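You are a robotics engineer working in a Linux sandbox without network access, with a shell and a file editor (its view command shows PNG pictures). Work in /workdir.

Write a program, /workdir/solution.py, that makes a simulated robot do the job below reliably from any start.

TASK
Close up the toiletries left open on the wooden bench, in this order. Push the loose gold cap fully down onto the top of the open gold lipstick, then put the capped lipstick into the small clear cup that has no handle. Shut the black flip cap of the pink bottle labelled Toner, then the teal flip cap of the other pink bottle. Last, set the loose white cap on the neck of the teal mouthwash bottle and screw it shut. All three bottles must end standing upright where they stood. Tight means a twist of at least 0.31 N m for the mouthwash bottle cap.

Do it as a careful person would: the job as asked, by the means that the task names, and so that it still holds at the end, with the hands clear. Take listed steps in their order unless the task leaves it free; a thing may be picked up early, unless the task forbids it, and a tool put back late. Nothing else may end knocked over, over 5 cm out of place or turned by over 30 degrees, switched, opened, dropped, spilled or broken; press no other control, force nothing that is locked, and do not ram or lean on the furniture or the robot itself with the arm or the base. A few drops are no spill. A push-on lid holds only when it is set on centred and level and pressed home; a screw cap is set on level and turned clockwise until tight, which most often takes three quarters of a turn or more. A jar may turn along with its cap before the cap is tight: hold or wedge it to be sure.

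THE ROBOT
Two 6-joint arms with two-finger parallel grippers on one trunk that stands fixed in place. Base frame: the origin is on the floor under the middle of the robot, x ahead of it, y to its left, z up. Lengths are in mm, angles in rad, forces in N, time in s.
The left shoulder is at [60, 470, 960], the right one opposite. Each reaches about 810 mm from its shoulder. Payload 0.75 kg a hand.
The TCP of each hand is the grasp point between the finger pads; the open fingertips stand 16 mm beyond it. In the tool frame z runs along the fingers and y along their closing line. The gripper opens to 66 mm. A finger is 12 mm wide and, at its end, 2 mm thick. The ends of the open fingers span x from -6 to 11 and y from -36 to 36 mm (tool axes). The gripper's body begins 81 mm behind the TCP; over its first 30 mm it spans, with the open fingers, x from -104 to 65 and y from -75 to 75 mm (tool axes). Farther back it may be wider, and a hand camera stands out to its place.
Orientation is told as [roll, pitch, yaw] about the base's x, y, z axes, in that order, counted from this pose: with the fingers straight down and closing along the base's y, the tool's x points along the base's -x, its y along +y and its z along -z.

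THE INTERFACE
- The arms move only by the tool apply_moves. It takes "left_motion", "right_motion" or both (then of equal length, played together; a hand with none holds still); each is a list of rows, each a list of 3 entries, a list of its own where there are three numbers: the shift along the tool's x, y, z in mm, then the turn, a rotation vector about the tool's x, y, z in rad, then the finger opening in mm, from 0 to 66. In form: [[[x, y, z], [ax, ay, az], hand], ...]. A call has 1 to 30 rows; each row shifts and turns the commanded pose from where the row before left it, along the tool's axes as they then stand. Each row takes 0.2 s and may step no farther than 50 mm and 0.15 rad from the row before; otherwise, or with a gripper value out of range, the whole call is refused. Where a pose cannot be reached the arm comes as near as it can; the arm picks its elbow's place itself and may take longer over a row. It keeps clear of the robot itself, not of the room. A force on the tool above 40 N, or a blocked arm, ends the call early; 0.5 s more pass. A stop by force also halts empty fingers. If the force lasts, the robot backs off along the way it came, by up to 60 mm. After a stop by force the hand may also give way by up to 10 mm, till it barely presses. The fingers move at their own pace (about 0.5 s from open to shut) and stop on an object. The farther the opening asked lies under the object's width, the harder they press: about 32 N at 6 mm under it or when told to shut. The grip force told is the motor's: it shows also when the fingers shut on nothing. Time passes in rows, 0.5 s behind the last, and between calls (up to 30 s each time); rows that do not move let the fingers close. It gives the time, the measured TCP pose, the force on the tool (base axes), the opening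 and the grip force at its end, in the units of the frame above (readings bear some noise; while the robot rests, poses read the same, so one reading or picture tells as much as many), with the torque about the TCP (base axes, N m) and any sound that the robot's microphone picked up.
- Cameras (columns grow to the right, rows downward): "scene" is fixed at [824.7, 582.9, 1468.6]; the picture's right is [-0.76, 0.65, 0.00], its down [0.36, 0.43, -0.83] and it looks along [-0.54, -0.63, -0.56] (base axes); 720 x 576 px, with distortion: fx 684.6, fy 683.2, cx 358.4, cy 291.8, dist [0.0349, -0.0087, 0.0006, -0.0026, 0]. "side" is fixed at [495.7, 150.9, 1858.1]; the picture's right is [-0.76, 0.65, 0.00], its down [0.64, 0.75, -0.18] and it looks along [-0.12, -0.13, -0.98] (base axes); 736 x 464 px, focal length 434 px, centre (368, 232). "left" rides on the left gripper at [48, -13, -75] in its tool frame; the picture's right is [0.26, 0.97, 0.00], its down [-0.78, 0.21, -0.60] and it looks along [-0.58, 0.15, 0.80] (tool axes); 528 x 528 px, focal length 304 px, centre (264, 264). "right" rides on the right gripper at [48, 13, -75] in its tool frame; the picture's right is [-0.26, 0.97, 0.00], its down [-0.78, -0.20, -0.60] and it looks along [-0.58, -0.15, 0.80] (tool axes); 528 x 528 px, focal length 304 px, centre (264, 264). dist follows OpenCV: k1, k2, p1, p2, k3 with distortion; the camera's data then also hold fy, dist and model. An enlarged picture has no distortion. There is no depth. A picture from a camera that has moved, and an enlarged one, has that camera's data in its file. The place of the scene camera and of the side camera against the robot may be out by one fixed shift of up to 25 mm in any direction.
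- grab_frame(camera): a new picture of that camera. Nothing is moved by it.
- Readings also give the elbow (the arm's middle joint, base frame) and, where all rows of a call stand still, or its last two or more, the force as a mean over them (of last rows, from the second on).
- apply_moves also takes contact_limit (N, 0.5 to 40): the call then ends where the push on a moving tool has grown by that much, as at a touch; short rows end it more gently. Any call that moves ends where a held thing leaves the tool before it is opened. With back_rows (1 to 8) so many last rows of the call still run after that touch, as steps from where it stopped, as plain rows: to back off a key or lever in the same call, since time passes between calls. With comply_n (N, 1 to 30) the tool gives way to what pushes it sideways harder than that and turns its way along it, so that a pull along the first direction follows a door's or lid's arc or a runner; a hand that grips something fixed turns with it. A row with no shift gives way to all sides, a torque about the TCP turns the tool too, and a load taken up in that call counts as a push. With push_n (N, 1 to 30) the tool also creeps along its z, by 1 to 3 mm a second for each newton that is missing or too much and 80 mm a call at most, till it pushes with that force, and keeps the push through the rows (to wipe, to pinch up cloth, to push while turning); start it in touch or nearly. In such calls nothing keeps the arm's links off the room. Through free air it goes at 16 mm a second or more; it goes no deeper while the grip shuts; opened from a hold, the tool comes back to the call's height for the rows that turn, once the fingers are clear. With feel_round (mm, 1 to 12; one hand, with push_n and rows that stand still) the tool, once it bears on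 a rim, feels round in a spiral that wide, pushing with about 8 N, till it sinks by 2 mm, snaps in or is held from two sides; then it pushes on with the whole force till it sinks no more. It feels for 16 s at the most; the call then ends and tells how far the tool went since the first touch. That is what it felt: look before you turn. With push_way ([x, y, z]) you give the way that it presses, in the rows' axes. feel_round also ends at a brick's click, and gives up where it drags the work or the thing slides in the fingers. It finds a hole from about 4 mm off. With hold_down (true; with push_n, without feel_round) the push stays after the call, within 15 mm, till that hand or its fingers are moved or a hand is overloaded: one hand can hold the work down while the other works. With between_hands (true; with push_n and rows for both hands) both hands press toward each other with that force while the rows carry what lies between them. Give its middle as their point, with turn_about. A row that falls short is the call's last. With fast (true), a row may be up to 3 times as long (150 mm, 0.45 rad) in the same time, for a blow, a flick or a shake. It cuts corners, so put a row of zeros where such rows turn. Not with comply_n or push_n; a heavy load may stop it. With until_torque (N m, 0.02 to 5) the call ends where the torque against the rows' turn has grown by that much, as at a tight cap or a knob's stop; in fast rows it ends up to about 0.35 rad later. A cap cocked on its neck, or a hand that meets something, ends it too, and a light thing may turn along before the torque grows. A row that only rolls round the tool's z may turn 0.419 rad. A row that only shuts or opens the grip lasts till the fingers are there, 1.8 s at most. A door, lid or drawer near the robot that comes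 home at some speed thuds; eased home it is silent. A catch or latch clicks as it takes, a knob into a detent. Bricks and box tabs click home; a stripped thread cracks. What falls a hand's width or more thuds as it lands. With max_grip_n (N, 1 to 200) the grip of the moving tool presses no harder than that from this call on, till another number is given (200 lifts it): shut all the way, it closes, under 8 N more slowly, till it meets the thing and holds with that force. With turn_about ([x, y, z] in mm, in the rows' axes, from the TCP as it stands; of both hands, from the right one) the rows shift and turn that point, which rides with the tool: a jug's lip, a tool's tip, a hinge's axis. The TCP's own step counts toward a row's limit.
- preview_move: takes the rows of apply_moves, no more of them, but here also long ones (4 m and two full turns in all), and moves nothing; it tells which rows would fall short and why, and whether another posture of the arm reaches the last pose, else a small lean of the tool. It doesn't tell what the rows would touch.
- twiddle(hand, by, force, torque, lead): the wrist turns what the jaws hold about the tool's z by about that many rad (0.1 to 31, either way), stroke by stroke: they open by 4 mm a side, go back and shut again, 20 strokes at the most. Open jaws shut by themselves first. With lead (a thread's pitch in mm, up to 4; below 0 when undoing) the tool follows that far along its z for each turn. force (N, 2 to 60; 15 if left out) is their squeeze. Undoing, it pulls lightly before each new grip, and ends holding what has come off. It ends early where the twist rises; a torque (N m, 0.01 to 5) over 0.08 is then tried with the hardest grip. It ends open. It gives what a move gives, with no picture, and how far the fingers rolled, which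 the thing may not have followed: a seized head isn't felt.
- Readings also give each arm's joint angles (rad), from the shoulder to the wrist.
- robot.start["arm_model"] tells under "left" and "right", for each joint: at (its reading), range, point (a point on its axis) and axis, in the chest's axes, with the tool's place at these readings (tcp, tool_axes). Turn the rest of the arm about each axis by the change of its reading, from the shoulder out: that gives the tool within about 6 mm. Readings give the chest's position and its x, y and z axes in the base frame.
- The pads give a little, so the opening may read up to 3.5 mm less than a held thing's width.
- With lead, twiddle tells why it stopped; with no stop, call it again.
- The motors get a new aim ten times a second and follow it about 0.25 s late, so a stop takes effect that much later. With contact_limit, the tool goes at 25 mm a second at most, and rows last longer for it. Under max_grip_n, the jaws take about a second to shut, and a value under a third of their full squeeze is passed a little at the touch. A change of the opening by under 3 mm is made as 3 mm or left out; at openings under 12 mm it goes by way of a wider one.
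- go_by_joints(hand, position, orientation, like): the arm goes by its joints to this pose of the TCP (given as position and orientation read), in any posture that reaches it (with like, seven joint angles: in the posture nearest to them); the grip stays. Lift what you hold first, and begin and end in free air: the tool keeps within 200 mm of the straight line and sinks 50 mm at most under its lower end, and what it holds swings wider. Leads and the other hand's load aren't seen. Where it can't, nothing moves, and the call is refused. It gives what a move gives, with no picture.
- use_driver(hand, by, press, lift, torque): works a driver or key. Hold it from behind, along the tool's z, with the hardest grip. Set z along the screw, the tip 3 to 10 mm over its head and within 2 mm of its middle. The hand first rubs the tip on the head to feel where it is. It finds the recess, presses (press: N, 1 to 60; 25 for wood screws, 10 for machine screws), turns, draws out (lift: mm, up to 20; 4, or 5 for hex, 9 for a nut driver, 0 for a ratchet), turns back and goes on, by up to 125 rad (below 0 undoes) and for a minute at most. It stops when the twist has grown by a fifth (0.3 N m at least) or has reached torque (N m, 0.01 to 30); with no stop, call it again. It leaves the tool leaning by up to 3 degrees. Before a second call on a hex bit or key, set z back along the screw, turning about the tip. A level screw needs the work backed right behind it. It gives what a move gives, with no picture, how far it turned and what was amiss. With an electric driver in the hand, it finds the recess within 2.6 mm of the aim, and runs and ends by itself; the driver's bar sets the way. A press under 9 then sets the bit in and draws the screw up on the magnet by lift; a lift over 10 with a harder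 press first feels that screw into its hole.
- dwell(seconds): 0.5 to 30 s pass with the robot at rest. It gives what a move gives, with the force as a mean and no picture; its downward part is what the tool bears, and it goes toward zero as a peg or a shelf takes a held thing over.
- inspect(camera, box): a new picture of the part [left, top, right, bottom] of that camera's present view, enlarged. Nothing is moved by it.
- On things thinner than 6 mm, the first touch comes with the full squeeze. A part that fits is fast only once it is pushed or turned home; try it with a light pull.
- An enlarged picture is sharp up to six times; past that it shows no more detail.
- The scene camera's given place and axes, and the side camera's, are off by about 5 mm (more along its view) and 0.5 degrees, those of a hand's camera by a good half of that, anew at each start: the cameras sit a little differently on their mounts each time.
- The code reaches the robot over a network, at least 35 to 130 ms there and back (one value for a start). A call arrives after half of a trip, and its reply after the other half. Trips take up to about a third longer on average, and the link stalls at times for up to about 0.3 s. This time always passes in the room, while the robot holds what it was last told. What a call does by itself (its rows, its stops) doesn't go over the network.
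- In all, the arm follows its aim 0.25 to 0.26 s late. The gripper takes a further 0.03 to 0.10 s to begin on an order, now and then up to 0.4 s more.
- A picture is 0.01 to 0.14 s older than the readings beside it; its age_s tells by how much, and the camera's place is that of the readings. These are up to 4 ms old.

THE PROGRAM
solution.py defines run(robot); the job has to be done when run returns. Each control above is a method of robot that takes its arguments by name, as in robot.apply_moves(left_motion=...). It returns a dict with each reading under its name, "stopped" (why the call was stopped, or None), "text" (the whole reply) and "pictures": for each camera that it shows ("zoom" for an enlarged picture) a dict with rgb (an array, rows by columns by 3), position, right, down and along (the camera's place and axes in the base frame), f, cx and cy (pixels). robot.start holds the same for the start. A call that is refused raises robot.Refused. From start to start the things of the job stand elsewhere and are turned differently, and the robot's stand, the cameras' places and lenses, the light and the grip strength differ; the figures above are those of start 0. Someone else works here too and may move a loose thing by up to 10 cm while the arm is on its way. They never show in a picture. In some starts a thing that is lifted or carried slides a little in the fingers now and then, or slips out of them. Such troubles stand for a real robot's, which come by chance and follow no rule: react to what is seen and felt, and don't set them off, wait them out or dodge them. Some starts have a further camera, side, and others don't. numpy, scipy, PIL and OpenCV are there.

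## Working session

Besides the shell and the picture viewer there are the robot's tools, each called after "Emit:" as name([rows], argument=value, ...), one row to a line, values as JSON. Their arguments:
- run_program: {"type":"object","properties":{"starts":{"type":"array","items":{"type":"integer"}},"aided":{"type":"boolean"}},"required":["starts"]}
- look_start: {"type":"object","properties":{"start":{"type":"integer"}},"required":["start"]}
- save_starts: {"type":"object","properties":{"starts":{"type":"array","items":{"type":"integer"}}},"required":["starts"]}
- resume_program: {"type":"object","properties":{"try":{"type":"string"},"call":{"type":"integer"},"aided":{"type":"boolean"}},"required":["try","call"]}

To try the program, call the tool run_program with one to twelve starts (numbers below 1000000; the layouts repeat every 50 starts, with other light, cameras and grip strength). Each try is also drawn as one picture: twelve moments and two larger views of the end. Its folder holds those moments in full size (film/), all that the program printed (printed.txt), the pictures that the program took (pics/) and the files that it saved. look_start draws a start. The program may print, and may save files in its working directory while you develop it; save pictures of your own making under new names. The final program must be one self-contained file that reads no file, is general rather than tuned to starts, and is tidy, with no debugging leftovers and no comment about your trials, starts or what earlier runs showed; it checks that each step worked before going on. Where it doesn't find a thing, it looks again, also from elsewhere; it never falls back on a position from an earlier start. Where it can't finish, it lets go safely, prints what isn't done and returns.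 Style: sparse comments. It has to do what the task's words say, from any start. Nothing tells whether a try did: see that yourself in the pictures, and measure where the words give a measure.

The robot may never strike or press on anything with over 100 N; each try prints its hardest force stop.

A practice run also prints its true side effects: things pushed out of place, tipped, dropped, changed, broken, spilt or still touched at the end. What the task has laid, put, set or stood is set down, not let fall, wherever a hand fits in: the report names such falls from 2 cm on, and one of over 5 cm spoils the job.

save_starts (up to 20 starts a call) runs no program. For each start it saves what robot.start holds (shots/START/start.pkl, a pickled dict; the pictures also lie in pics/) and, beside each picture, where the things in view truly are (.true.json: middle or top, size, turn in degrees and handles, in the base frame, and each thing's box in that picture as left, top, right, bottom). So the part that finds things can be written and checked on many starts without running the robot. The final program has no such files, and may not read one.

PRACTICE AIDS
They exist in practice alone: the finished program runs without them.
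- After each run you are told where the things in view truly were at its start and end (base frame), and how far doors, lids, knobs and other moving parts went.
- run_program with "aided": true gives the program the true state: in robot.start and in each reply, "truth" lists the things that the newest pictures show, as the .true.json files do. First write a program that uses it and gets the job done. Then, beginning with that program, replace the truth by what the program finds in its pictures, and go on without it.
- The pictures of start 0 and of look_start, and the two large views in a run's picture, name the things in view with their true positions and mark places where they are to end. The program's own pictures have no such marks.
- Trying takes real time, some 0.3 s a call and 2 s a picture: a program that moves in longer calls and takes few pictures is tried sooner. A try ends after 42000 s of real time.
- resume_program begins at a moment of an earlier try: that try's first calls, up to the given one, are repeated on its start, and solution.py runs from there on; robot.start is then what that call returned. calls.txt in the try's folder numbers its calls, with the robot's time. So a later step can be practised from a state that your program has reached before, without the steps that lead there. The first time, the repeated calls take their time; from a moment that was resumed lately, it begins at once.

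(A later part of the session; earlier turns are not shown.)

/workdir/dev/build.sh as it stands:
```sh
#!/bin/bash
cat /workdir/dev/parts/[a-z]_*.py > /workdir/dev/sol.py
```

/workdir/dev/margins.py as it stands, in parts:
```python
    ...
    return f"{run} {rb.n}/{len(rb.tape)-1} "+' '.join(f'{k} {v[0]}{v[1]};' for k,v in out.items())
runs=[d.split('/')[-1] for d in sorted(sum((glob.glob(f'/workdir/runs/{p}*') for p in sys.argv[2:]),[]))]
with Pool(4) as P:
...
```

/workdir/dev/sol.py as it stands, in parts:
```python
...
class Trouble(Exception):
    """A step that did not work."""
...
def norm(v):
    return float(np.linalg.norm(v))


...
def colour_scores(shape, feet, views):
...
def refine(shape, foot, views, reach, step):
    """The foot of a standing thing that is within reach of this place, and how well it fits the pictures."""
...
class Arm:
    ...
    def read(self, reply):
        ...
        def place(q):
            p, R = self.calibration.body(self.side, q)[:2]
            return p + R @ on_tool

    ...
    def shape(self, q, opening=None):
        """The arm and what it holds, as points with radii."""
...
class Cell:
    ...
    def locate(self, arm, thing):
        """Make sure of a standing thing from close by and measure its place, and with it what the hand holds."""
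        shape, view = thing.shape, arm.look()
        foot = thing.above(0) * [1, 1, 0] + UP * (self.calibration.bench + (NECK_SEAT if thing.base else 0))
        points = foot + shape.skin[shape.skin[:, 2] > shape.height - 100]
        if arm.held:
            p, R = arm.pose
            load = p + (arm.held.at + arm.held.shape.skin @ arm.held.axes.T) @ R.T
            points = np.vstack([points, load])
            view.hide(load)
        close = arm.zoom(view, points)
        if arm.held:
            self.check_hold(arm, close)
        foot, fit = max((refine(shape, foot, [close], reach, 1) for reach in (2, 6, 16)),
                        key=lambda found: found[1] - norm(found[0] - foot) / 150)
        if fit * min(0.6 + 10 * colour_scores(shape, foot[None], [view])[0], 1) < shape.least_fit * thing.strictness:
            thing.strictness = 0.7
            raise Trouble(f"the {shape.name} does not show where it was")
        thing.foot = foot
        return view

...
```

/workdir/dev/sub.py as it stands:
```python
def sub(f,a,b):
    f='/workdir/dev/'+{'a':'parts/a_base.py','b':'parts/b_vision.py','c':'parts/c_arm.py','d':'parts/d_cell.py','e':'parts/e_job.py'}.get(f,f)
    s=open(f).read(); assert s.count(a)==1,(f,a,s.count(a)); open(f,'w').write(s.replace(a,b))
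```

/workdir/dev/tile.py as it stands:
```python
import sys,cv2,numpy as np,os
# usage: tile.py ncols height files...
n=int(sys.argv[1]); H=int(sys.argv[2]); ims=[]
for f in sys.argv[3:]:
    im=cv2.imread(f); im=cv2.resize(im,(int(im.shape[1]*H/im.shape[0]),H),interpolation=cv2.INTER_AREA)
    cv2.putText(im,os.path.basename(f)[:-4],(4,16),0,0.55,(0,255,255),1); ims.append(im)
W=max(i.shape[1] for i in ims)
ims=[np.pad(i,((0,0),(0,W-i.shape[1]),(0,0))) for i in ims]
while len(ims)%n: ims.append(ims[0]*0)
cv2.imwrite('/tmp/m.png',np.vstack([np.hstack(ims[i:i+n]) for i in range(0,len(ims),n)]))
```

```bash
cd /workdir/runs; grep -n -i "locat\|cup\|does not" 044_start999131/log.txt | cut -c1-220 | head -30; echo; grep -n -i "locat" 044_start310552/log.txt | cut -c1-220 | head -8; sed -n 1,80p /workdir/dev/tr.py
```

```text
1:[62 95] survey bench 849.5 n 14 lipstick cap [nan nan] ; lipstick [nan nan] ; rinsing cup [nan nan] ; toner bottle [nan nan] [ 2. 97.]; cleanser bottle [nan nan] [182. 100.]; mouthwash bottle [nan nan] ; mouthwash bott
3:[67 132] locate lipstick cap [468.7 123.1] moved [-0.5  0.4] err [nan nan nan] fit 0.94 seen True 
5:[71 137] locate lipstick cap [468.6 123.1] moved [-0. -0.] err [nan nan nan] fit 0.86 seen True 
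11:[80 155] locate lipstick [522.5 -12.4] moved [-0.4 -0.3] err [nan nan nan] fit 0.69 seen True | held at [26.1 -0.  39.4] lean -38.3 side 0.1 err [nan nan nan] 
13:[87 166] locate lipstick [522.4 -12.4] moved [-0.1  0. ] err [nan nan nan] fit 0.71 seen True | held at [26.1 -0.1 39.4] lean -38.1 side 0.3 err [nan nan nan] 
28:[102 194] locate TROUBLE the rinsing cup does not show where it was 
29:[102 194] stow_lipstick TROUBLE the rinsing cup does not show where it was 
39:[167 317] survey bench 850.3 n 33 capped lipstick [nan nan] ; rinsing cup [nan nan] ; toner bottle [nan nan] [ 2. 97.]; cleanser bottle [nan nan] [182. 100.]; mouthwash bottle [nan nan] ; mouthwash bottle cap [nan nan
41:[172 355] locate capped lipstick [523.  -12.6] moved [ 0.1 -0.3] err [nan nan nan] fit 0.84 seen True 
43:[176 360] locate capped lipstick [523.4 -13.2] moved [ 0.5 -0.6] err [nan nan nan] fit 0.84 seen True 
49:[185 380] locate rinsing cup [498.5 254.5] moved [0.2 0.1] err [nan nan nan] fit 0.66 seen True | held at [41.2 -0.7 59.4] lean -37.9 side 0.8 err [nan nan nan] 
61:[203 417] locate toner bottle [591.2 -65.9] moved [-0.1 -0.8] err [nan nan nan] fit 0.88 seen True 
74:[218 449] locate toner bottle [590.9 -65.6] moved [-0.3  0.3] err [nan nan nan] fit 0.77 seen True 
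89:[234 474] locate toner bottle [591.4 -65.5] moved [0.5 0.1] err [nan nan nan] fit 0.79 seen True 
94:[240 486] locate cleanser bottle [ 574.8 -295.6] moved [0.1 0.2] err [nan nan nan] fit 0.66 seen True 
107:[254 514] locate cleanser bottle [ 574.5 -295.6] moved [-0.2 -0. ] err [nan nan nan] fit 0.69 seen True 
123:[274 545] locate cleanser bottle [ 574.2 -295.9] moved [-0.4 -0.3] err [nan nan nan] fit 0.92 seen True 
127:[280 557] locate mouthwash bottle cap [ 433.7 -287.2] moved [-0.4  0.4] err [nan nan nan] fit 0.89 seen True 
129:[284 563] locate mouthwash bottle cap [ 434.3 -286.7] moved [0.6 0.5] err [nan nan nan] fit 0.88 seen True 
135:[296 585] locate mouthwash bottle [ 593.8 -214.6] moved [ 0.  -0.2] err [nan nan nan] fit 0.81 seen True | held at [ 8.7 -0.2 19.3] lean -30.8 side 0.7 err [nan nan nan] 
137:[300 591] locate mouthwash bottle [ 593.5 -214.5] moved [-0.3  0.1] err [nan nan nan] fit 0.78 seen True | held at [ 8.7 -0.2 19.3] lean -30.7 side 0.9 err [nan nan nan] 
146:[321 624] locate mouthwash bottle cap [ 590.6 -214.2] moved [-1.8 -0.4] err [nan nan nan] fit 0.87 seen True 
151:[329 641] locate mouthwash bottle [ 588.5 -211.6] moved [-2.1  2.6] err [nan nan nan] fit 0.59 seen False 
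165:[359 709] locate mouthwash bottle cap [454.3 149. ] moved [3.2 2. ] err [nan nan nan] fit 0.81 seen True 
223:[437 834] locate mouthwash bottle [ 596.3 -216.4] moved [ 5.8 -3.2] err [nan nan nan] fit 0.48 seen False 

3:[67 132] locate lipstick cap [474.  168.2] moved [-0.1 -0. ] err [nan nan nan] fit 0.85 seen True 
5:[71 137] locate lipstick cap [474.1 168.2] moved [ 0.1 -0. ] err [nan nan nan] fit 0.86 seen True 
11:[81 156] locate lipstick [370.1  91.7] moved [-0.   0.1] err [nan nan nan] fit 0.62 seen True | held at [ 7.   0.3 47.3] lean -7.3 side -0.2 err [nan nan nan] 
13:[86 163] locate lipstick [370.4  90.7] moved [ 0.3 -1. ] err [nan nan nan] fit 0.60 seen True | held at [ 7.1  0.3 47.4] lean -7.6 side -0.1 err [nan nan nan] 
27:[100 191] locate rinsing cup [540.4 257.1] moved [-0.3 -0.2] err [nan nan nan] fit 0.68 seen True | held at [10.2  0.3 75.7] lean -7.7 side 0.1 err [nan nan nan] 
39:[123 237] locate toner bottle [593.3 -22.3] moved [-1.  -0.8] err [nan nan nan] fit 0.86 seen True 
52:[138 267] locate toner bottle [593.9 -22.4] moved [ 0.5 -0.1] err [nan nan nan] fit 0.77 seen True 
67:[153 291] locate toner bottle [594.2 -22.1] moved [0.4 0.3] err [nan nan nan] fit 0.79 seen True 
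"""dev wrapper: runs the job with a trace in log.txt"""
import sol, traceback, functools, os
from sol import *
np.set_printoptions(precision=1,suppress=True,linewidth=250)
S=type('S',(),dict(rb=None,f=None,depth=0,last={},job=None,close=None,fit=0))
def log(*a):
    if S.f: print(f'[{S.rb.n} {S.rb.t:.0f}]',*a,file=S.f,flush=True)
NAMES={'capped lipstick':'lipstick'}
def truth(shape):
    t=S.rb.truth.get(NAMES.get(shape.name,shape.name))
    return None if t is None else t
def tfoot(shape):
    t=truth(shape)
    return np.full(3,np.nan) if t is None else np.r_[t['centre'][:2],t['foot_top_z'][0]]
def changes():
    out=[]
    for n,t in S.rb.truth.items():
        now=np.r_[t['centre'],t.get('tilt',0),t.get('now',0)]
        if n in S.last and abs(now-S.last[n]).max()<1.5: continue
        if n in S.last: out.append(f"{n.replace('bottle','b').replace('mouthwash','mw')} {now[:3].astype(int)}"+(f" t{t['tilt']}" if t.get('tilt') else '')+(f" a{t['now']}" if 'now' in t else ''))
        S.last[n]=now
    return ' T: '+'; '.join(out) if out else ''
def wrap(cls,name,fmt,quiet=False):
    if not hasattr(cls,name): return
    f=getattr(cls,name)
    @functools.wraps(f)
    def g(self,*a,**k):
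        d=S.depth; S.depth+=quiet
        try: r=f(self,*a,**k)
        except Trouble as e:
            S.depth=d; log(name,'TROUBLE',e,changes()); raise
        S.depth=d
        if d==0: log(name,fmt(self,r,*a,**k),changes())
        return r
    setattr(cls,name,g)
def rel(arm,v,P): return rot_z(arm.heading(P)).T@v
def f_move(arm,r,target,R,on_tool=PINCH,*a,**k): return f"{arm.side[0]} to {target-[0,0,arm.calibration.bench]} miss {rel(arm,arm.point(on_tool)-target,target)} ang {norm(rotvec(R.T@arm.pose[1]))/DEG:.1f}"
def draw(v,shape,p,R,col):
    pts=shape.edges(p,R,v.p)[0]
    for u in v.project(pts)[::2]: cv2.circle(v.img,(int(u[0]*16),int(u[1]*16)),14,col,-1,cv2.LINE_AA,4)
def f_locate(cell,r,arm,thing,*a,**k):
    s=f"{thing.shape.name} {thing.foot[:2]} moved {(thing.foot-S.before)[:2]} err {(thing.foot-tfoot(thing.shape))} fit {S.fit:.2f} seen {cell.calibration.play[arm.side].any()}"
    if arm.held: h=arm.held; s+=f" | held at {h.at} lean {np.arctan2(h.axes[0,2],-h.axes[2,2])/DEG:.1f} side {h.axes[1,2]/DEG:.1f} err {arm.point(h.at)-tfoot(h.shape)}"
    return s
def install():
    if hasattr(sol,'traced'): return
    sol.traced=True
    wrap(Arm,'travel',f_move,True); wrap(Arm,'glide',f_move,True); wrap(Arm,'settle',f_move,True)
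    wrap(Arm,'dip',lambda arm,r,on,depth:f"{depth:.1f} at {arm.point(on)-[0,0,arm.calibration.bench]}",True)
    wrap(Arm,'rise',lambda arm,r,h:f"{h} op {arm.opening}",True)
    wrap(Arm,'grasp',lambda arm,r,t,*a:f"{t.shape.name} op {arm.opening} at {t.at} lean {t.lean:.2f}",True)
    wrap(Arm,'release',lambda arm,r,o:f"op {arm.opening}",True)
    wrap(Arm,'roll',lambda arm,r,a:f"q5 {arm.q[5]:.2f} Mz {arm.moment[2]} other {arm.cell.arms[arm is arm.cell.arms[0]].moment[2]} op {arm.opening} {arm.point(ROLL_AXIS)}",True)
    press=Arm.press
    def p(arm,on,spot,forces,*a,**k):
        def gen():
            for F in forces:
                log('   press',F,rel(arm,arm.point(on)-spot,spot),'F',S.force[arm.side],'op',arm.opening,arm.cell.heard,changes()); yield F
        return press(arm,on,spot,gen(),*a,**k)
    Arm.press=p
    wrap(Arm,'press',lambda arm,r,on,spot,*a,**k:f"-> {r} {rel(arm,arm.point(on)-spot,spot)}",True)
    take=Cell.take
    def t(cell,reply):
        S.force={s:np.array(reply[s+'_contact_force']) for s in SIDES}
        if reply.get('heard'): log('HEARD',reply['heard'])
        if reply.get('stopped'): log('STOPPED',reply['stopped'])
        return take(cell,reply)
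    Cell.take=t
    refine=sol.refine
    def rf(shape,foot,views,*a,**k):
        r=refine(shape,foot,views,*a,**k)
        if S.close is None or r[1]>S.fit: S.fit=r[1]; S.found=r[0]
        S.close=views[0]; return r
    sol.refine=rf
    locate=Cell.locate
    def lo(cell,arm,thing,*a,**k):
        S.before=thing.foot; S.close=None
        try: return locate(cell,arm,thing,*a,**k)
        finally:
            v=S.close
```

```bash
cd /workdir/dev; cat > m2.py <<'E'
import sys,glob,numpy as np,cv2
from multiprocessing import Pool
def one(run):
    cv2.setNumThreads(1)
    from rec import Rec,EndOfTape
    src=open('sol.py').read()
    a='        if fit * min(0.6'
    src=src.replace(a,'        M(shape.name,fit,colour_scores(shape, foot[None], [view])[0],shape.least_fit,norm(foot-thing.foot))\n'+a)
    out=[]
    def M(n,f,c,l,d):
        r=f*min(.6+10*c,1)/l
        if r<1.15: out.append(f'[{rb.n}] {n} fit {f:.2f} colour {c:.3f} rel {r:.2f} shift {d:.1f}')
    g={'M':M,'print':lambda *a:None}; exec(src,g)
    rb=Rec(None,run,upto=200)
    try: g['run'](rb)
    except EndOfTape: pass
    return run,out
runs=[d.split('/')[-1] for d in sorted(sum((glob.glob(f'/workdir/runs/{p}*') for p in sys.argv[1:]),[]))]
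with Pool(4) as P:
    for l in P.imap(one,runs): print(l,flush=True)
E
timeout 500 python3 m2.py 044 042_start204581 042_start743302
```

```text
('042_start204581', ['[81] lipstick fit 0.68 colour 0.411 rel 1.13 shift 0.4', '[112] rinsing cup fit 0.71 colour 0.000 rel 1.02 shift 0.7'])
('042_start743302', ['[81] lipstick fit 0.64 colour 0.372 rel 1.07 shift 0.3', '[86] lipstick fit 0.64 colour 0.317 rel 1.07 shift 0.5'])
('044_start310552', ['[81] lipstick fit 0.62 colour 0.350 rel 1.04 shift 0.2', '[86] lipstick fit 0.60 colour 0.270 rel 1.00 shift 1.1'])
('044_start999131', ['[102] rinsing cup fit 0.65 colour 0.000 rel 0.93 shift 0.4', '[185] rinsing cup fit 0.66 colour 0.000 rel 0.94 shift 0.2'])
```

```bash
cd /workdir/runs; python3 /workdir/dev/tile.py 3 520 044_start999131/L102.jpg 044_start999131/L185.jpg 044_start310552/L086.jpg
```

```text
(no output)
```

View /tmp/m.png

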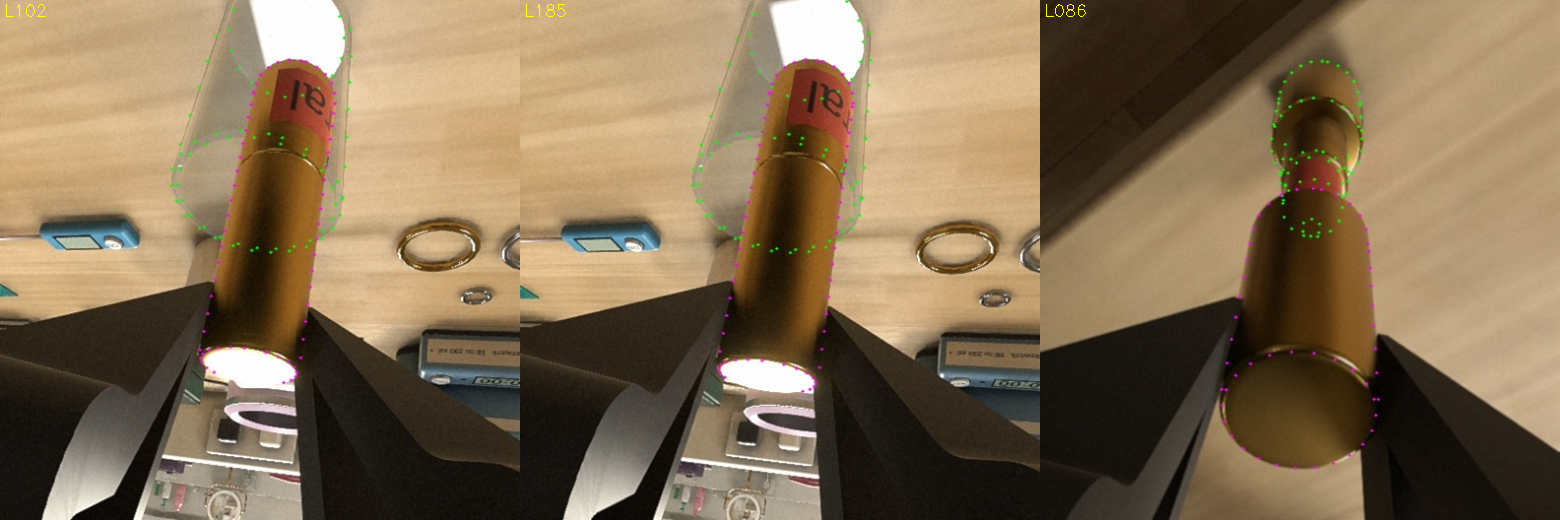

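```bash
cd /workdir/dev && python3 - <<'E'
from sub import sub
sub('d','''        foot, fit = max((refine(shape, foot, [close], reach, 1) for reach in (2, 6, 16)),
                        key=lambda found: found[1] - norm(found[0] - foot) / 150)
        if fit * min(0.6 + 10 * colour_scores(shape, foot[None], [view])[0], 1) < shape.least_fit * thing.strictness:
            thing.strictness = 0.7
            raise Trouble(f"the {shape.name} does not show where it was")
        thing.foot = foot
''','''        place, fit = max((refine(shape, foot, [close], reach, 1) for reach in (2, 6, 16)),
                         key=lambda found: found[1] - norm(found[0] - foot) / 150)
        fit *= min(0.6 + 10 * colour_scores(shape, place[None], [view])[0], 1)
        if fit + 0.08 * (norm(place - foot) < 1.5) < shape.least_fit * thing.strictness:
            thing.strictness = 0.7
            raise Trouble(f"the {shape.name} does not show where it was")
        thing.foot = place
''')
E
./build.sh; cp sol.py /workdir/solution.py; awk 'length>120' sol.py; sed -n '/def locate/,/return view/p' sol.py
cat > rp.py <<'E'
import sys,cv2
from multiprocessing import Pool
def one(run):
    cv2.setNumThreads(1)
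    from rec import Rec,EndOfTape
    out=[]; g={'print':lambda *a:out.append(a)}; exec(open('sol.py').read(),g)
    rb=Rec(None,run)
    try: g['run'](rb)
    except EndOfTape: pass
    return run,rb.n,len(rb.tape)-1,out
with Pool(4) as P:
    for l in P.imap(one,sys.argv[1:]): print(l,flush=True)
E
timeout 560 python3 rp.py 044_start310552 044_start999131 042_start204581 042_start743302
```

```text
    def locate(self, arm, thing):
        """Make sure of a standing thing from close by and measure its place, and with it what the hand holds."""
        shape, view = thing.shape, arm.look()
        foot = thing.above(0) * [1, 1, 0] + UP * (self.calibration.bench + (NECK_SEAT if thing.base else 0))
        points = foot + shape.skin[shape.skin[:, 2] > shape.height - 100]
        if arm.held:
            p, R = arm.pose
            load = p + (arm.held.at + arm.held.shape.skin @ arm.held.axes.T) @ R.T
            points = np.vstack([points, load])
            view.hide(load)
        close = arm.zoom(view, points)
        if arm.held:
            self.check_hold(arm, close)
        place, fit = max((refine(shape, foot, [close], reach, 1) for reach in (2, 6, 16)),
                         key=lambda found: found[1] - norm(found[0] - foot) / 150)
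        fit *= min(0.6 + 10 * colour_scores(shape, place[None], [view])[0], 1)
        if fit + 0.08 * (norm(place - foot) < 1.5) < shape.least_fit * thing.strictness:
            thing.strictness = 0.7
            raise Trouble(f"the {shape.name} does not show where it was")
        thing.foot = place
        return view
('044_start310552', 373, 373, [('All done.',)])
('044_start999131', 104, 444, [('put the lipstick into the cup: the left arm did not get there',)])
('042_start204581', 332, 332, [('All done.',)])
('042_start743302', 349, 349, [('All done.',)])
tape mismatch at 104 apply_moves go_by_joints
```

Emit:
run_program(starts=[40,41,42,43,44], aided=false)

```text
start 40: the program ran to its end; ended at 613 s after 347 calls; force stops 0; side effects: none; picture: runs/045_start40/film.png
truly, at the start (base frame, mm): lipstick middle [379.0, -62.0, 884.0], turned -28.0 degrees; rinsing cup middle [369.0, 276.0, 898.0], turned 131.0 degrees; toner bottle lid middle [563.0, -20.0, 1009.0], turned to 100.0 degrees (shut 0.0, open 150.0); cleanser bottle lid middle [496.0, -250.0, 1016.0], turned to 100.0 degrees (shut 0.0, open 150.0); mouthwash bottle middle [448.0, -207.0, 934.0], turned -4.0 degrees; mouthwash bottle cap middle [380.0, -240.0, 858.0], turned 90.0 degrees; lipstick cap middle [420.0, 170.0, 873.0], turned 90.0 degrees; cleanser bottle middle [520.0, -250.0, 924.0], turned 90.0 degrees; toner bottle middle [540.0, -20.0, 921.0], turned -90.0 degrees; bath thermometer power button middle [585.0, 122.0, 865.0], slid to -0.0 (shut 0.0, open 2.0); bath thermometer middle [585.0, 40.0, 857.0], turned -90.0 degrees; nail buffer middle [610.0, -160.0, 861.0], turned 82.0 degrees; blusher brush middle [600.0, -390.0, 863.0], turned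 95.0 degrees
truly, at the end (base frame, mm): lipstick middle [379.0, 269.0, 889.0], turned -1.0 degrees; rinsing cup middle [369.0, 276.0, 898.0], turned 131.0 degrees; toner bottle lid middle [539.0, -20.0, 995.0], turned to -0.0 degrees (shut 0.0, open 150.0); cleanser bottle lid middle [521.0, -250.0, 1002.0], turned to -0.0 degrees (shut 0.0, open 150.0); mouthwash bottle middle [447.0, -210.0, 934.0], turned -9.0 degrees; mouthwash bottle cap middle [447.0, -210.0, 1014.0], turned 173.0 degrees; lipstick cap middle [379.0, 269.0, 906.0], turned 41.0 degrees; cleanser bottle middle [520.0, -250.0, 925.0], turned 90.0 degrees; blusher brush middle [600.0, -390.0, 863.0], turned 95.0 degrees; rechargeable battery middle [600.0, -627.0, 857.0], turned 90.0 degrees
truly, parts that move: toner bottle lid turns from 0 (shut) to 150 (open) degrees: 100 at the start, -0 to 100 on the way, -0 at the end; cleanser bottle lid turns from 0 (shut) to 150 (open) degrees: 100 at the start, -0 to 100 on the way, -0 at the end; bath thermometer power button slides from 0 (shut) to 2 (open) mm: -0 at the start, -0 to -0 on the way, -0 at the end; wax heater dial turns from 0 (shut) to 140 (open) degrees: 0 at the start, 0 to 0 on the way, 0 at the end; label printer print button slides from 0 (shut) to 2 (open) mm: -0 at the start, -0 to -0 on the way, -0 at the end; steriliser box start button slides from 0 (shut) to 2 (open) mm: -0 at the start, -0 to -0 on the way, -0 at the end; brush washer power button slides from 0 (shut) to 2 (open) mm: -0 at the start, -0 to -0 on the way, -0 at the end; steriliser box lid turns from 0 (shut) to 105 (open) degrees: -0 at the start, -0 to -0 on the way, -0 at the end
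All done.

start 41: the program ran to its end; ended at 564 s after 324 calls; force stops 0; side effects: none; picture: runs/045_start41/film.png
truly, at the start (base frame, mm): lipstick middle [508.0, -28.0, 884.0], turned -148.0 degrees; rinsing cup middle [474.0, 257.0, 898.0], turned 92.0 degrees; toner bottle lid middle [613.0, -70.0, 1009.0], turned to 100.0 degrees (shut 0.0, open 150.0); cleanser bottle lid middle [546.0, -300.0, 1016.0], turned to 100.0 degrees (shut 0.0, open 150.0); mouthwash bottle middle [493.0, -116.0, 934.0], turned -18.0 degrees; mouthwash bottle cap middle [430.0, -290.0, 858.0], turned 90.0 degrees; cleanser bottle middle [570.0, -300.0, 924.0], turned 90.0 degrees; toner bottle middle [590.0, -70.0, 921.0], turned -90.0 degrees; bangle middle [670.0, 410.0, 853.0], turned 90.0 degrees; press-on nail stand middle [680.0, 550.0, 861.0], turned -90.0 degrees; bangle middle [670.0, 335.0, 853.0], turned 90.0 degrees; lipstick cap middle [470.0, 120.0, 873.0], turned 90.0 degrees; press-on nail stand middle [680.0, 680.0, 861.0], turned -90.0 degrees
truly, at the end (base frame, mm): lipstick middle [487.0, 250.0, 889.0], turned -127.0 degrees; rinsing cup middle [474.0, 257.0, 898.0], turned 91.0 degrees; toner bottle lid middle [589.0, -70.0, 995.0], turned to -0.0 degrees (shut 0.0, open 150.0); cleanser bottle lid middle [570.0, -300.0, 1002.0], turned to -0.0 degrees (shut 0.0, open 150.0); mouthwash bottle middle [488.0, -118.0, 934.0], turned -17.0 degrees; lipstick cap middle [487.0, 250.0, 906.0], turned 80.0 degrees; cleanser bottle middle [570.0, -300.0, 925.0], turned 90.0 degrees; mouthwash bottle cap middle [488.0, -118.0, 1014.0], turned -158.0 degrees; blusher brush middle [650.0, -440.0, 863.0], turned 95.0 degrees
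truly, parts that move: toner bottle lid turns from 0 (shut) to 150 (open) degrees: 100 at the start, -0 to 100 on the way, -0 at the end; cleanser bottle lid turns from 0 (shut) to 150 (open) degrees: 100 at the start, -0 to 100 on the way, -0 at the end; bath thermometer power button slides from 0 (shut) to 2 (open) mm: -0 at the start, -0 to -0 on the way, -0 at the end; wax heater dial turns from 0 (shut) to 140 (open) degrees: 0 at the start, 0 to 0 on the way, 0 at the end; label printer print button slides from 0 (shut) to 2 (open) mm: -0 at the start, -0 to -0 on the way, -0 at the end; steriliser box start button slides from 0 (shut) to 2 (open) mm: -0 at the start, -0 to -0 on the way, -0 at the end; ultrasonic cleaner start button slides from 0 (shut) to 2 (open) mm: -0 at the start, -0 to -0 on the way, -0 at the end; steriliser box lid turns from 0 (shut) to 105 (open) degrees: -0 at the start, -0 to -0 on the way, -0 at the end
All done.

start 42: the program ran to its end; ended at 621 s after 356 calls; force stops 0; side effects: none; picture: runs/045_start42/film.png
truly, at the start (base frame, mm): lipstick middle [543.0, 46.0, 884.0], turned -165.0 degrees; rinsing cup middle [521.0, 281.0, 898.0], turned 92.0 degrees; toner bottle lid middle [613.0, 30.0, 1009.0], turned to 100.0 degrees (shut 0.0, open 150.0); cleanser bottle lid middle [546.0, -200.0, 1016.0], turned to 100.0 degrees (shut 0.0, open 150.0); mouthwash bottle middle [400.0, 18.0, 934.0], turned -36.0 degrees; mouthwash bottle cap middle [430.0, -190.0, 858.0], turned 90.0 degrees; lipstick cap middle [470.0, 220.0, 873.0], turned 90.0 degrees; cleanser bottle middle [570.0, -200.0, 924.0], turned 90.0 degrees; toner bottle middle [590.0, 30.0, 921.0], turned -90.0 degrees
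truly, at the end (base frame, mm): lipstick middle [536.0, 273.0, 889.0], turned -146.0 degrees; rinsing cup middle [521.0, 281.0, 898.0], turned 91.0 degrees; toner bottle lid middle [589.0, 30.0, 995.0], turned to -0.0 degrees (shut 0.0, open 150.0); cleanser bottle lid middle [571.0, -200.0, 1002.0], turned to -0.0 degrees (shut 0.0, open 150.0); mouthwash bottle middle [401.0, 14.0, 934.0], turned -48.0 degrees; lipstick cap middle [536.0, 273.0, 906.0], turned 65.0 degrees; cleanser bottle middle [570.0, -200.0, 925.0], turned 90.0 degrees
truly, parts that move: toner bottle lid turns from 0 (shut) to 150 (open) degrees: 100 at the start, -0 to 100 on the way, -0 at the end; cleanser bottle lid turns from 0 (shut) to 150 (open) degrees: 100 at the start, -0 to 100 on the way, -0 at the end; bath thermometer power button slides from 0 (shut) to 2 (open) mm: -0 at the start, -0 to -0 on the way, -0 at the end; wax heater dial turns from 0 (shut) to 140 (open) degrees: 0 at the start, 0 to 0 on the way, 0 at the end; label printer print button slides from 0 (shut) to 2 (open) mm: -0 at the start, -0 to -0 on the way, -0 at the end; steriliser box start button slides from 0 (shut) to 2 (open) mm: -0 at the start, -0 to -0 on the way, -0 at the end; brush washer power button slides from 0 (shut) to 2 (open) mm: -0 at the start, -0 to -0 on the way, -0 at the end; steriliser box lid turns from 0 (shut) to 105 (open) degrees: -0 at the start, -0 to -0 on the way, -0 at the end
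All done.

start 43: the program ran to its end; ended at 715 s after 407 calls; force stops 0; side effects: none; picture: runs/045_start43/film.png
truly, at the start (base frame, mm): lipstick middle [530.0, -63.0, 884.0], turned -67.0 degrees; rinsing cup middle [526.0, 336.0, 898.0], turned 156.0 degrees; toner bottle lid middle [613.0, -20.0, 1009.0], turned to 100.0 degrees (shut 0.0, open 150.0); cleanser bottle lid middle [546.0, -250.0, 1016.0], turned to 100.0 degrees (shut 0.0, open 150.0); mouthwash bottle middle [517.0, -181.0, 934.0], turned -98.0 degrees; mouthwash bottle cap middle [430.0, -240.0, 858.0], turned 90.0 degrees; lipstick cap middle [470.0, 170.0, 873.0], turned 90.0 degrees; cleanser bottle middle [570.0, -250.0, 924.0], turned 90.0 degrees; toner bottle middle [590.0, -20.0, 921.0], turned -90.0 degrees; nail buffer middle [660.0, -160.0, 861.0], turned 82.0 degrees
truly, at the end (base frame, mm): lipstick middle [542.0, 331.0, 889.0], turned -49.0 degrees; rinsing cup middle [526.0, 336.0, 898.0], turned 157.0 degrees; toner bottle lid middle [589.0, -20.0, 995.0], turned to -0.0 degrees (shut 0.0, open 150.0); cleanser bottle lid middle [570.0, -250.0, 1002.0], turned to -0.0 degrees (shut 0.0, open 150.0); mouthwash bottle middle [511.0, -179.0, 934.0], turned -99.0 degrees; mouthwash bottle cap middle [511.0, -179.0, 1014.0], turned -168.0 degrees; lipstick cap middle [542.0, 331.0, 906.0], turned 108.0 degrees; cleanser bottle middle [570.0, -250.0, 925.0], turned 90.0 degrees
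truly, parts that move: toner bottle lid turns from 0 (shut) to 150 (open) degrees: 100 at the start, -0 to 100 on the way, -0 at the end; cleanser bottle lid turns from 0 (shut) to 150 (open) degrees: 100 at the start, -0 to 100 on the way, -0 at the end; bath thermometer power button slides from 0 (shut) to 2 (open) mm: -0 at the start, -0 to -0 on the way, -0 at the end; wax heater dial turns from 0 (shut) to 140 (open) degrees: 0 at the start, 0 to 0 on the way, 0 at the end; label printer print button slides from 0 (shut) to 2 (open) mm: -0 at the start, -0 to -0 on the way, -0 at the end; steriliser box start button slides from 0 (shut) to 2 (open) mm: -0 at the start, -0 to -0 on the way, -0 at the end; ultrasonic cleaner start button slides from 0 (shut) to 2 (open) mm: -0 at the start, -0 to -0 on the way, -0 at the end; steriliser box lid turns from 0 (shut) to 105 (open) degrees: -0 at the start, -0 to -0 on the way, -0 at the end
All done.

start 44: the program ran to its end; ended at 526 s after 310 calls; force stops 0; side effects: none; picture: runs/045_start44/film.png
truly, at the start (base frame, mm): lipstick middle [325.0, 16.0, 884.0], turned 93.0 degrees; rinsing cup middle [442.0, 351.0, 898.0], turned 153.0 degrees; toner bottle lid middle [563.0, -20.0, 1009.0], turned to 100.0 degrees (shut 0.0, open 150.0); cleanser bottle lid middle [496.0, -250.0, 1016.0], turned to 100.0 degrees (shut 0.0, open 150.0); mouthwash bottle middle [346.0, -69.0, 934.0], turned -51.0 degrees; mouthwash bottle cap middle [380.0, -240.0, 858.0], turned 90.0 degrees; lipstick cap middle [420.0, 170.0, 873.0], turned 90.0 degrees; cleanser bottle middle [520.0, -250.0, 924.0], turned 90.0 degrees; toner bottle middle [540.0, -20.0, 921.0], turned -90.0 degrees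; bath thermometer power button middle [585.0, 122.0, 865.0], slid to -0.0 (shut 0.0, open 2.0); bath thermometer middle [585.0, 40.0, 857.0], turned -90.0 degrees; nail buffer middle [610.0, -160.0, 861.0], turned 82.0 degrees; blusher brush middle [600.0, -390.0, 863.0], turned 95.0 degrees
truly, at the end (base frame, mm): lipstick middle [447.0, 352.0, 889.0], turned 113.0 degrees; rinsing cup middle [442.0, 352.0, 898.0], turned 153.0 degrees; toner bottle lid middle [539.0, -20.0, 995.0], turned to -0.0 degrees (shut 0.0, open 150.0); cleanser bottle lid middle [521.0, -250.0, 1002.0], turned to -0.0 degrees (shut 0.0, open 150.0); mouthwash bottle middle [345.0, -73.0, 934.0], turned -51.0 degrees; lipstick cap middle [447.0, 352.0, 906.0], turned 113.0 degrees; cleanser bottle middle [520.0, -250.0, 925.0], turned 90.0 degrees; mouthwash bottle cap middle [345.0, -73.0, 1014.0], turned -153.0 degrees; blusher brush middle [600.0, -390.0, 863.0], turned 95.0 degrees; bangle middle [620.0, 460.0, 853.0], turned 90.0 degrees; bangle middle [620.0, 385.0, 853.0], turned 90.0 degrees; rechargeable battery middle [600.0, -627.0, 857.0], turned 90.0 degrees
truly, parts that move: toner bottle lid turns from 0 (shut) to 150 (open) degrees: 100 at the start, -0 to 100 on the way, -0 at the end; cleanser bottle lid turns from 0 (shut) to 150 (open) degrees: 100 at the start, -0 to 100 on the way, -0 at the end; bath thermometer power button slides from 0 (shut) to 2 (open) mm: -0 at the start, -0 to -0 on the way, -0 at the end; wax heater dial turns from 0 (shut) to 140 (open) degrees: 0 at the start, 0 to 0 on the way, 0 at the end; label printer print button slides from 0 (shut) to 2 (open) mm: -0 at the start, -0 to -0 on the way, -0 at the end; steriliser box start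 button slides from 0 (shut) to 2 (open) mm: -0 at the start, -0 to -0 on the way, -0 at the end; brush washer power button slides from 0 (shut) to 2 (open) mm: -0 at the start, -0 to -0 on the way, -0 at the end; steriliser box lid turns from 0 (shut) to 105 (open) degrees: -0 at the start, -0 to -0 on the way, -0 at the end
All done.
```

```bash
cmp /workdir/solution.py /workdir/runs/045_start40/solution.py && echo unchanged
```

```text
unchanged
```

Emit:
run_program(starts=[45,46,47,48,49], aided=false)

```text
start 45: the program ran to its end; ended at 619 s after 351 calls; force stops 0; side effects: none; picture: runs/046_start45/film.png
truly, at the start (base frame, mm): lipstick middle [380.0, 57.0, 884.0], turned -97.0 degrees; rinsing cup middle [445.0, 331.0, 898.0], turned 17.0 degrees; toner bottle lid middle [613.0, -20.0, 1009.0], turned to 100.0 degrees (shut 0.0, open 150.0); cleanser bottle lid middle [546.0, -250.0, 1016.0], turned to 100.0 degrees (shut 0.0, open 150.0); mouthwash bottle middle [461.0, -9.0, 934.0], turned -174.0 degrees; mouthwash bottle cap middle [430.0, -240.0, 858.0], turned 90.0 degrees; lipstick cap middle [470.0, 170.0, 873.0], turned 90.0 degrees; cleanser bottle middle [570.0, -250.0, 924.0], turned 90.0 degrees; toner bottle middle [590.0, -20.0, 921.0], turned -90.0 degrees
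truly, at the end (base frame, mm): lipstick middle [451.0, 337.0, 889.0], turned -40.0 degrees; rinsing cup middle [445.0, 331.0, 898.0], turned 16.0 degrees; toner bottle lid middle [589.0, -20.0, 995.0], turned to -0.0 degrees (shut 0.0, open 150.0); cleanser bottle lid middle [571.0, -250.0, 1002.0], turned to -0.0 degrees (shut 0.0, open 150.0); mouthwash bottle middle [452.0, -8.0, 934.0], turned 179.0 degrees; lipstick cap middle [451.0, 337.0, 906.0], turned 111.0 degrees; cleanser bottle middle [570.0, -250.0, 925.0], turned 90.0 degrees
truly, parts that move: toner bottle lid turns from 0 (shut) to 150 (open) degrees: 100 at the start, -0 to 100 on the way, -0 at the end; cleanser bottle lid turns from 0 (shut) to 150 (open) degrees: 100 at the start, -0 to 100 on the way, -0 at the end; bath thermometer power button slides from 0 (shut) to 2 (open) mm: -0 at the start, -0 to -0 on the way, -0 at the end; wax heater dial turns from 0 (shut) to 140 (open) degrees: 0 at the start, 0 to 0 on the way, 0 at the end; steriliser box start button slides from 0 (shut) to 2 (open) mm: -0 at the start, -0 to -0 on the way, -0 at the end; label printer print button slides from 0 (shut) to 2 (open) mm: -0 at the start, -0 to -0 on the way, -0 at the end; brush washer power button slides from 0 (shut) to 2 (open) mm: -0 at the start, -0 to -0 on the way, -0 at the end; steriliser box lid turns from 0 (shut) to 105 (open) degrees: -0 at the start, -0 to -0 on the way, -0 at the end
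All done.

start 46: the program ran to its end; ended at 669 s after 400 calls; force stops 0; side effects: none; picture: runs/046_start46/film.png
truly, at the start (base frame, mm): lipstick middle [348.0, 46.0, 884.0], turned 45.0 degrees; rinsing cup middle [429.0, 394.0, 898.0], turned -1.0 degrees; toner bottle lid middle [563.0, 30.0, 1009.0], turned to 100.0 degrees (shut 0.0, open 150.0); cleanser bottle lid middle [496.0, -200.0, 1016.0], turned to 100.0 degrees (shut 0.0, open 150.0); mouthwash bottle middle [463.0, -76.0, 934.0], turned -113.0 degrees; mouthwash bottle cap middle [380.0, -190.0, 858.0], turned 90.0 degrees; lipstick cap middle [420.0, 220.0, 873.0], turned 90.0 degrees; cleanser bottle middle [520.0, -200.0, 924.0], turned 90.0 degrees; toner bottle middle [540.0, 30.0, 921.0], turned -90.0 degrees; bath thermometer power button middle [585.0, 172.0, 865.0], slid to -0.0 (shut 0.0, open 2.0); bath thermometer middle [585.0, 90.0, 857.0], turned -90.0 degrees; nail buffer middle [610.0, -110.0, 861.0], turned 82.0 degrees
truly, at the end (base frame, mm): lipstick middle [428.0, 394.0, 889.0], turned 89.0 degrees; rinsing cup middle [429.0, 394.0, 898.0], turned -1.0 degrees; toner bottle lid middle [539.0, 30.0, 995.0], turned to -0.0 degrees (shut 0.0, open 150.0); cleanser bottle lid middle [521.0, -200.0, 1002.0], turned to -0.0 degrees (shut 0.0, open 150.0); mouthwash bottle middle [460.0, -75.0, 934.0], turned -113.0 degrees; lipstick cap middle [428.0, 394.0, 906.0], turned 113.0 degrees; cleanser bottle middle [520.0, -200.0, 925.0], turned 90.0 degrees; rechargeable battery middle [600.0, -577.0, 857.0], turned 90.0 degrees; rechargeable battery middle [600.0, -603.0, 857.0], turned 90.0 degrees; bangle middle [620.0, 510.0, 853.0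], turned 90.0 degrees; bangle middle [620.0, 435.0, 853.0], turned 90.0 degrees; blusher brush middle [600.0, -340.0, 863.0], turned 95.0 degrees; rechargeable battery middle [600.0, -629.0, 857.0], turned 90.0 degrees; mouthwash bottle cap middle [460.0, -75.0, 1014.0], turned -167.0 degrees
truly, parts that move: toner bottle lid turns from 0 (shut) to 150 (open) degrees: 100 at the start, -0 to 100 on the way, -0 at the end; cleanser bottle lid turns from 0 (shut) to 150 (open) degrees: 100 at the start, 0 to 100 on the way, -0 at the end; bath thermometer power button slides from 0 (shut) to 2 (open) mm: -0 at the start, -0 to -0 on the way, -0 at the end; wax heater dial turns from 0 (shut) to 140 (open) degrees: 0 at the start, 0 to 0 on the way, 0 at the end; label printer print button slides from 0 (shut) to 2 (open) mm: -0 at the start, -0 to -0 on the way, -0 at the end; steriliser box start button slides from 0 (shut) to 2 (open) mm: -0 at the start, -0 to -0 on the way, -0 at the end; brush washer power button slides from 0 (shut) to 2 (open) mm: -0 at the start, -0 to -0 on the way, -0 at the end; steriliser box lid turns from 0 (shut) to 105 (open) degrees: -0 at the start, -0 to -0 on the way, -0 at the end
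All done.

start 47: the program ran to its end; ended at 731 s after 332 calls; force stops 0; side effects: none; picture: runs/046_start47/film.png
truly, at the start (base frame, mm): lipstick middle [531.0, -130.0, 884.0], turned -179.0 degrees; rinsing cup middle [432.0, 192.0, 898.0], turned 167.0 degrees; toner bottle lid middle [613.0, -70.0, 1009.0], turned to 100.0 degrees (shut 0.0, open 150.0); cleanser bottle lid middle [546.0, -300.0, 1016.0], turned to 100.0 degrees (shut 0.0, open 150.0); mouthwash bottle middle [424.0, -57.0, 934.0], turned -171.0 degrees; mouthwash bottle cap middle [430.0, -290.0, 858.0], turned 90.0 degrees; lipstick cap middle [470.0, 120.0, 873.0], turned 90.0 degrees; cleanser bottle middle [570.0, -300.0, 924.0], turned 90.0 degrees; toner bottle middle [590.0, -70.0, 921.0], turned -90.0 degrees
truly, at the end (base frame, mm): lipstick middle [534.0, -129.0, 884.0], turned -180.0 degrees; rinsing cup middle [432.0, 192.0, 898.0], turned 167.0 degrees; toner bottle lid middle [613.0, -70.0, 1009.0], turned to 100.0 degrees (shut 0.0, open 150.0); cleanser bottle lid middle [546.0, -300.0, 1016.0], turned to 100.0 degrees (shut 0.0, open 150.0); mouthwash bottle middle [424.0, -57.0, 934.0], turned -171.0 degrees; mouthwash bottle cap middle [430.0, -290.0, 858.0], turned 90.0 degrees; cleanser bottle middle [570.0, -300.0, 924.0], turned 90.0 degrees
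truly, parts that move: toner bottle lid turns from 0 (shut) to 150 (open) degrees: 100 at the start, 100 to 100 on the way, 100 at the end; cleanser bottle lid turns from 0 (shut) to 150 (open) degrees: 100 at the start, 100 to 100 on the way, 100 at the end; bath thermometer power button slides from 0 (shut) to 2 (open) mm: -0 at the start, -0 to -0 on the way, -0 at the end; wax heater dial turns from 0 (shut) to 140 (open) degrees: 0 at the start, 0 to 0 on the way, 0 at the end; label printer print button slides from 0 (shut) to 2 (open) mm: -0 at the start, -0 to -0 on the way, -0 at the end; steriliser box start button slides from 0 (shut) to 2 (open) mm: -0 at the start, -0 to -0 on the way, -0 at the end; ultrasonic cleaner start button slides from 0 (shut) to 2 (open) mm: -0 at the start, -0 to -0 on the way, -0 at the end
put the lipstick into the cup: no hand has room to work
put the lipstick into the cup: no hand has room to work
put the lipstick into the cup: no hand has room to work
put the lipstick into the cup: no hand has room to work
put the lipstick into the cup: no hand has room to work
Not done: put the lipstick into the cup; shut the toner; shut the other pink bottle; set the cap on the mouthwash; screw the mouthwash shut

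start 48: the program ran to its end; ended at 630 s after 336 calls; force stops 0; side effects: none; picture: runs/046_start48/film.png
truly, at the start (base frame, mm): lipstick middle [411.0, 42.0, 884.0], turned 80.0 degrees; rinsing cup middle [565.0, 274.0, 898.0], turned -178.0 degrees; toner bottle lid middle [613.0, -20.0, 1009.0], turned to 100.0 degrees (shut 0.0, open 150.0); cleanser bottle lid middle [546.0, -250.0, 1016.0], turned to 100.0 degrees (shut 0.0, open 150.0); mouthwash bottle middle [564.0, -158.0, 934.0], turned 19.0 degrees; lipstick cap middle [470.0, 170.0, 873.0], turned 90.0 degrees; mouthwash bottle cap middle [430.0, -240.0, 858.0], turned 90.0 degrees; cleanser bottle middle [570.0, -250.0, 924.0], turned 90.0 degrees; toner bottle middle [590.0, -20.0, 921.0], turned -90.0 degrees
truly, at the end (base frame, mm): lipstick middle [572.0, 271.0, 889.0], turned 108.0 degrees; rinsing cup middle [565.0, 274.0, 898.0], turned -178.0 degrees; toner bottle lid middle [589.0, -20.0, 995.0], turned to -0.0 degrees (shut 0.0, open 150.0); cleanser bottle lid middle [571.0, -250.0, 1002.0], turned to -0.0 degrees (shut 0.0, open 150.0); mouthwash bottle middle [560.0, -158.0, 934.0], turned 19.0 degrees; lipstick cap middle [572.0, 271.0, 906.0], turned 105.0 degrees; cleanser bottle middle [570.0, -250.0, 924.0], turned 90.0 degrees; mouthwash bottle cap middle [560.0, -158.0, 1014.0], turned -170.0 degrees
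truly, parts that move: toner bottle lid turns from 0 (shut) to 150 (open) degrees: 100 at the start, -0 to 100 on the way, -0 at the end; cleanser bottle lid turns from 0 (shut) to 150 (open) degrees: 100 at the start, -0 to 100 on the way, -0 at the end; bath thermometer power button slides from 0 (shut) to 2 (open) mm: -0 at the start, -0 to -0 on the way, -0 at the end; wax heater dial turns from 0 (shut) to 140 (open) degrees: 0 at the start, 0 to 0 on the way, 0 at the end; label printer print button slides from 0 (shut) to 2 (open) mm: -0 at the start, -0 to -0 on the way, -0 at the end; steriliser box start button slides from 0 (shut) to 2 (open) mm: -0 at the start, -0 to -0 on the way, -0 at the end; ultrasonic cleaner start button slides from 0 (shut) to 2 (open) mm: -0 at the start, -0 to -0 on the way, -0 at the end; steriliser box lid turns from 0 (shut) to 105 (open) degrees: -0 at the start, -0 to -0 on the way, -0 at the end
All done.

start 49: the program ran to its end; ended at 746 s after 428 calls; force stops 0; side effects: none; picture: runs/046_start49/film.png
truly, at the start (base frame, mm): lipstick middle [475.0, -5.0, 884.0], turned 96.0 degrees; rinsing cup middle [459.0, 314.0, 898.0], turned 68.0 degrees; toner bottle lid middle [563.0, -20.0, 1009.0], turned to 100.0 degrees (shut 0.0, open 150.0); cleanser bottle lid middle [496.0, -250.0, 1016.0], turned to 100.0 degrees (shut 0.0, open 150.0); mouthwash bottle middle [528.0, -135.0, 934.0], turned 10.0 degrees; mouthwash bottle cap middle [380.0, -240.0, 858.0], turned 90.0 degrees; lipstick cap middle [420.0, 170.0, 873.0], turned 90.0 degrees; cleanser bottle middle [520.0, -250.0, 924.0], turned 90.0 degrees; toner bottle middle [540.0, -20.0, 921.0], turned -90.0 degrees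; bath thermometer power button middle [585.0, 122.0, 865.0], slid to -0.0 (shut 0.0, open 2.0); bath thermometer middle [585.0, 40.0, 857.0], turned -90.0 degrees; nail buffer middle [610.0, -160.0, 861.0], turned 82.0 degrees; blusher brush middle [600.0, -390.0, 863.0], turned 95.0 degrees
truly, at the end (base frame, mm): lipstick middle [473.0, 307.0, 889.0], turned 119.0 degrees; rinsing cup middle [459.0, 314.0, 898.0], turned 68.0 degrees; toner bottle lid middle [539.0, -20.0, 995.0], turned to -0.0 degrees (shut 0.0, open 150.0); cleanser bottle lid middle [521.0, -250.0, 1002.0], turned to -0.0 degrees (shut 0.0, open 150.0); mouthwash bottle middle [525.0, -134.0, 934.0], turned 10.0 degrees; lipstick cap middle [473.0, 307.0, 906.0], turned 110.0 degrees; cleanser bottle middle [520.0, -250.0, 924.0], turned 90.0 degrees; mouthwash bottle cap middle [525.0, -134.0, 1014.0], turned -177.0 degrees; blusher brush middle [600.0, -390.0, 863.0], turned 95.0 degrees; bangle middle [620.0, 460.0, 853.0], turned 90.0 degrees; bangle middle [620.0, 385.0, 853.0], turned 90.0 degrees; rechargeable battery middle [600.0, -627.0, 857.0], turned 90.0 degrees
truly, parts that move: toner bottle lid turns from 0 (shut) to 150 (open) degrees: 100 at the start, -0 to 100 on the way, -0 at the end; cleanser bottle lid turns from 0 (shut) to 150 (open) degrees: 100 at the start, -0 to 100 on the way, -0 at the end; bath thermometer power button slides from 0 (shut) to 2 (open) mm: -0 at the start, -0 to -0 on the way, -0 at the end; wax heater dial turns from 0 (shut) to 140 (open) degrees: 0 at the start, 0 to 0 on the way, 0 at the end; label printer print button slides from 0 (shut) to 2 (open) mm: -0 at the start, -0 to -0 on the way, -0 at the end; steriliser box start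 button slides from 0 (shut) to 2 (open) mm: -0 at the start, -0 to -0 on the way, -0 at the end; brush washer power button slides from 0 (shut) to 2 (open) mm: -0 at the start, -0 to -0 on the way, -0 at the end; steriliser box lid turns from 0 (shut) to 105 (open) degrees: -0 at the start, -0 to -0 on the way, -0 at the end
All done.
```

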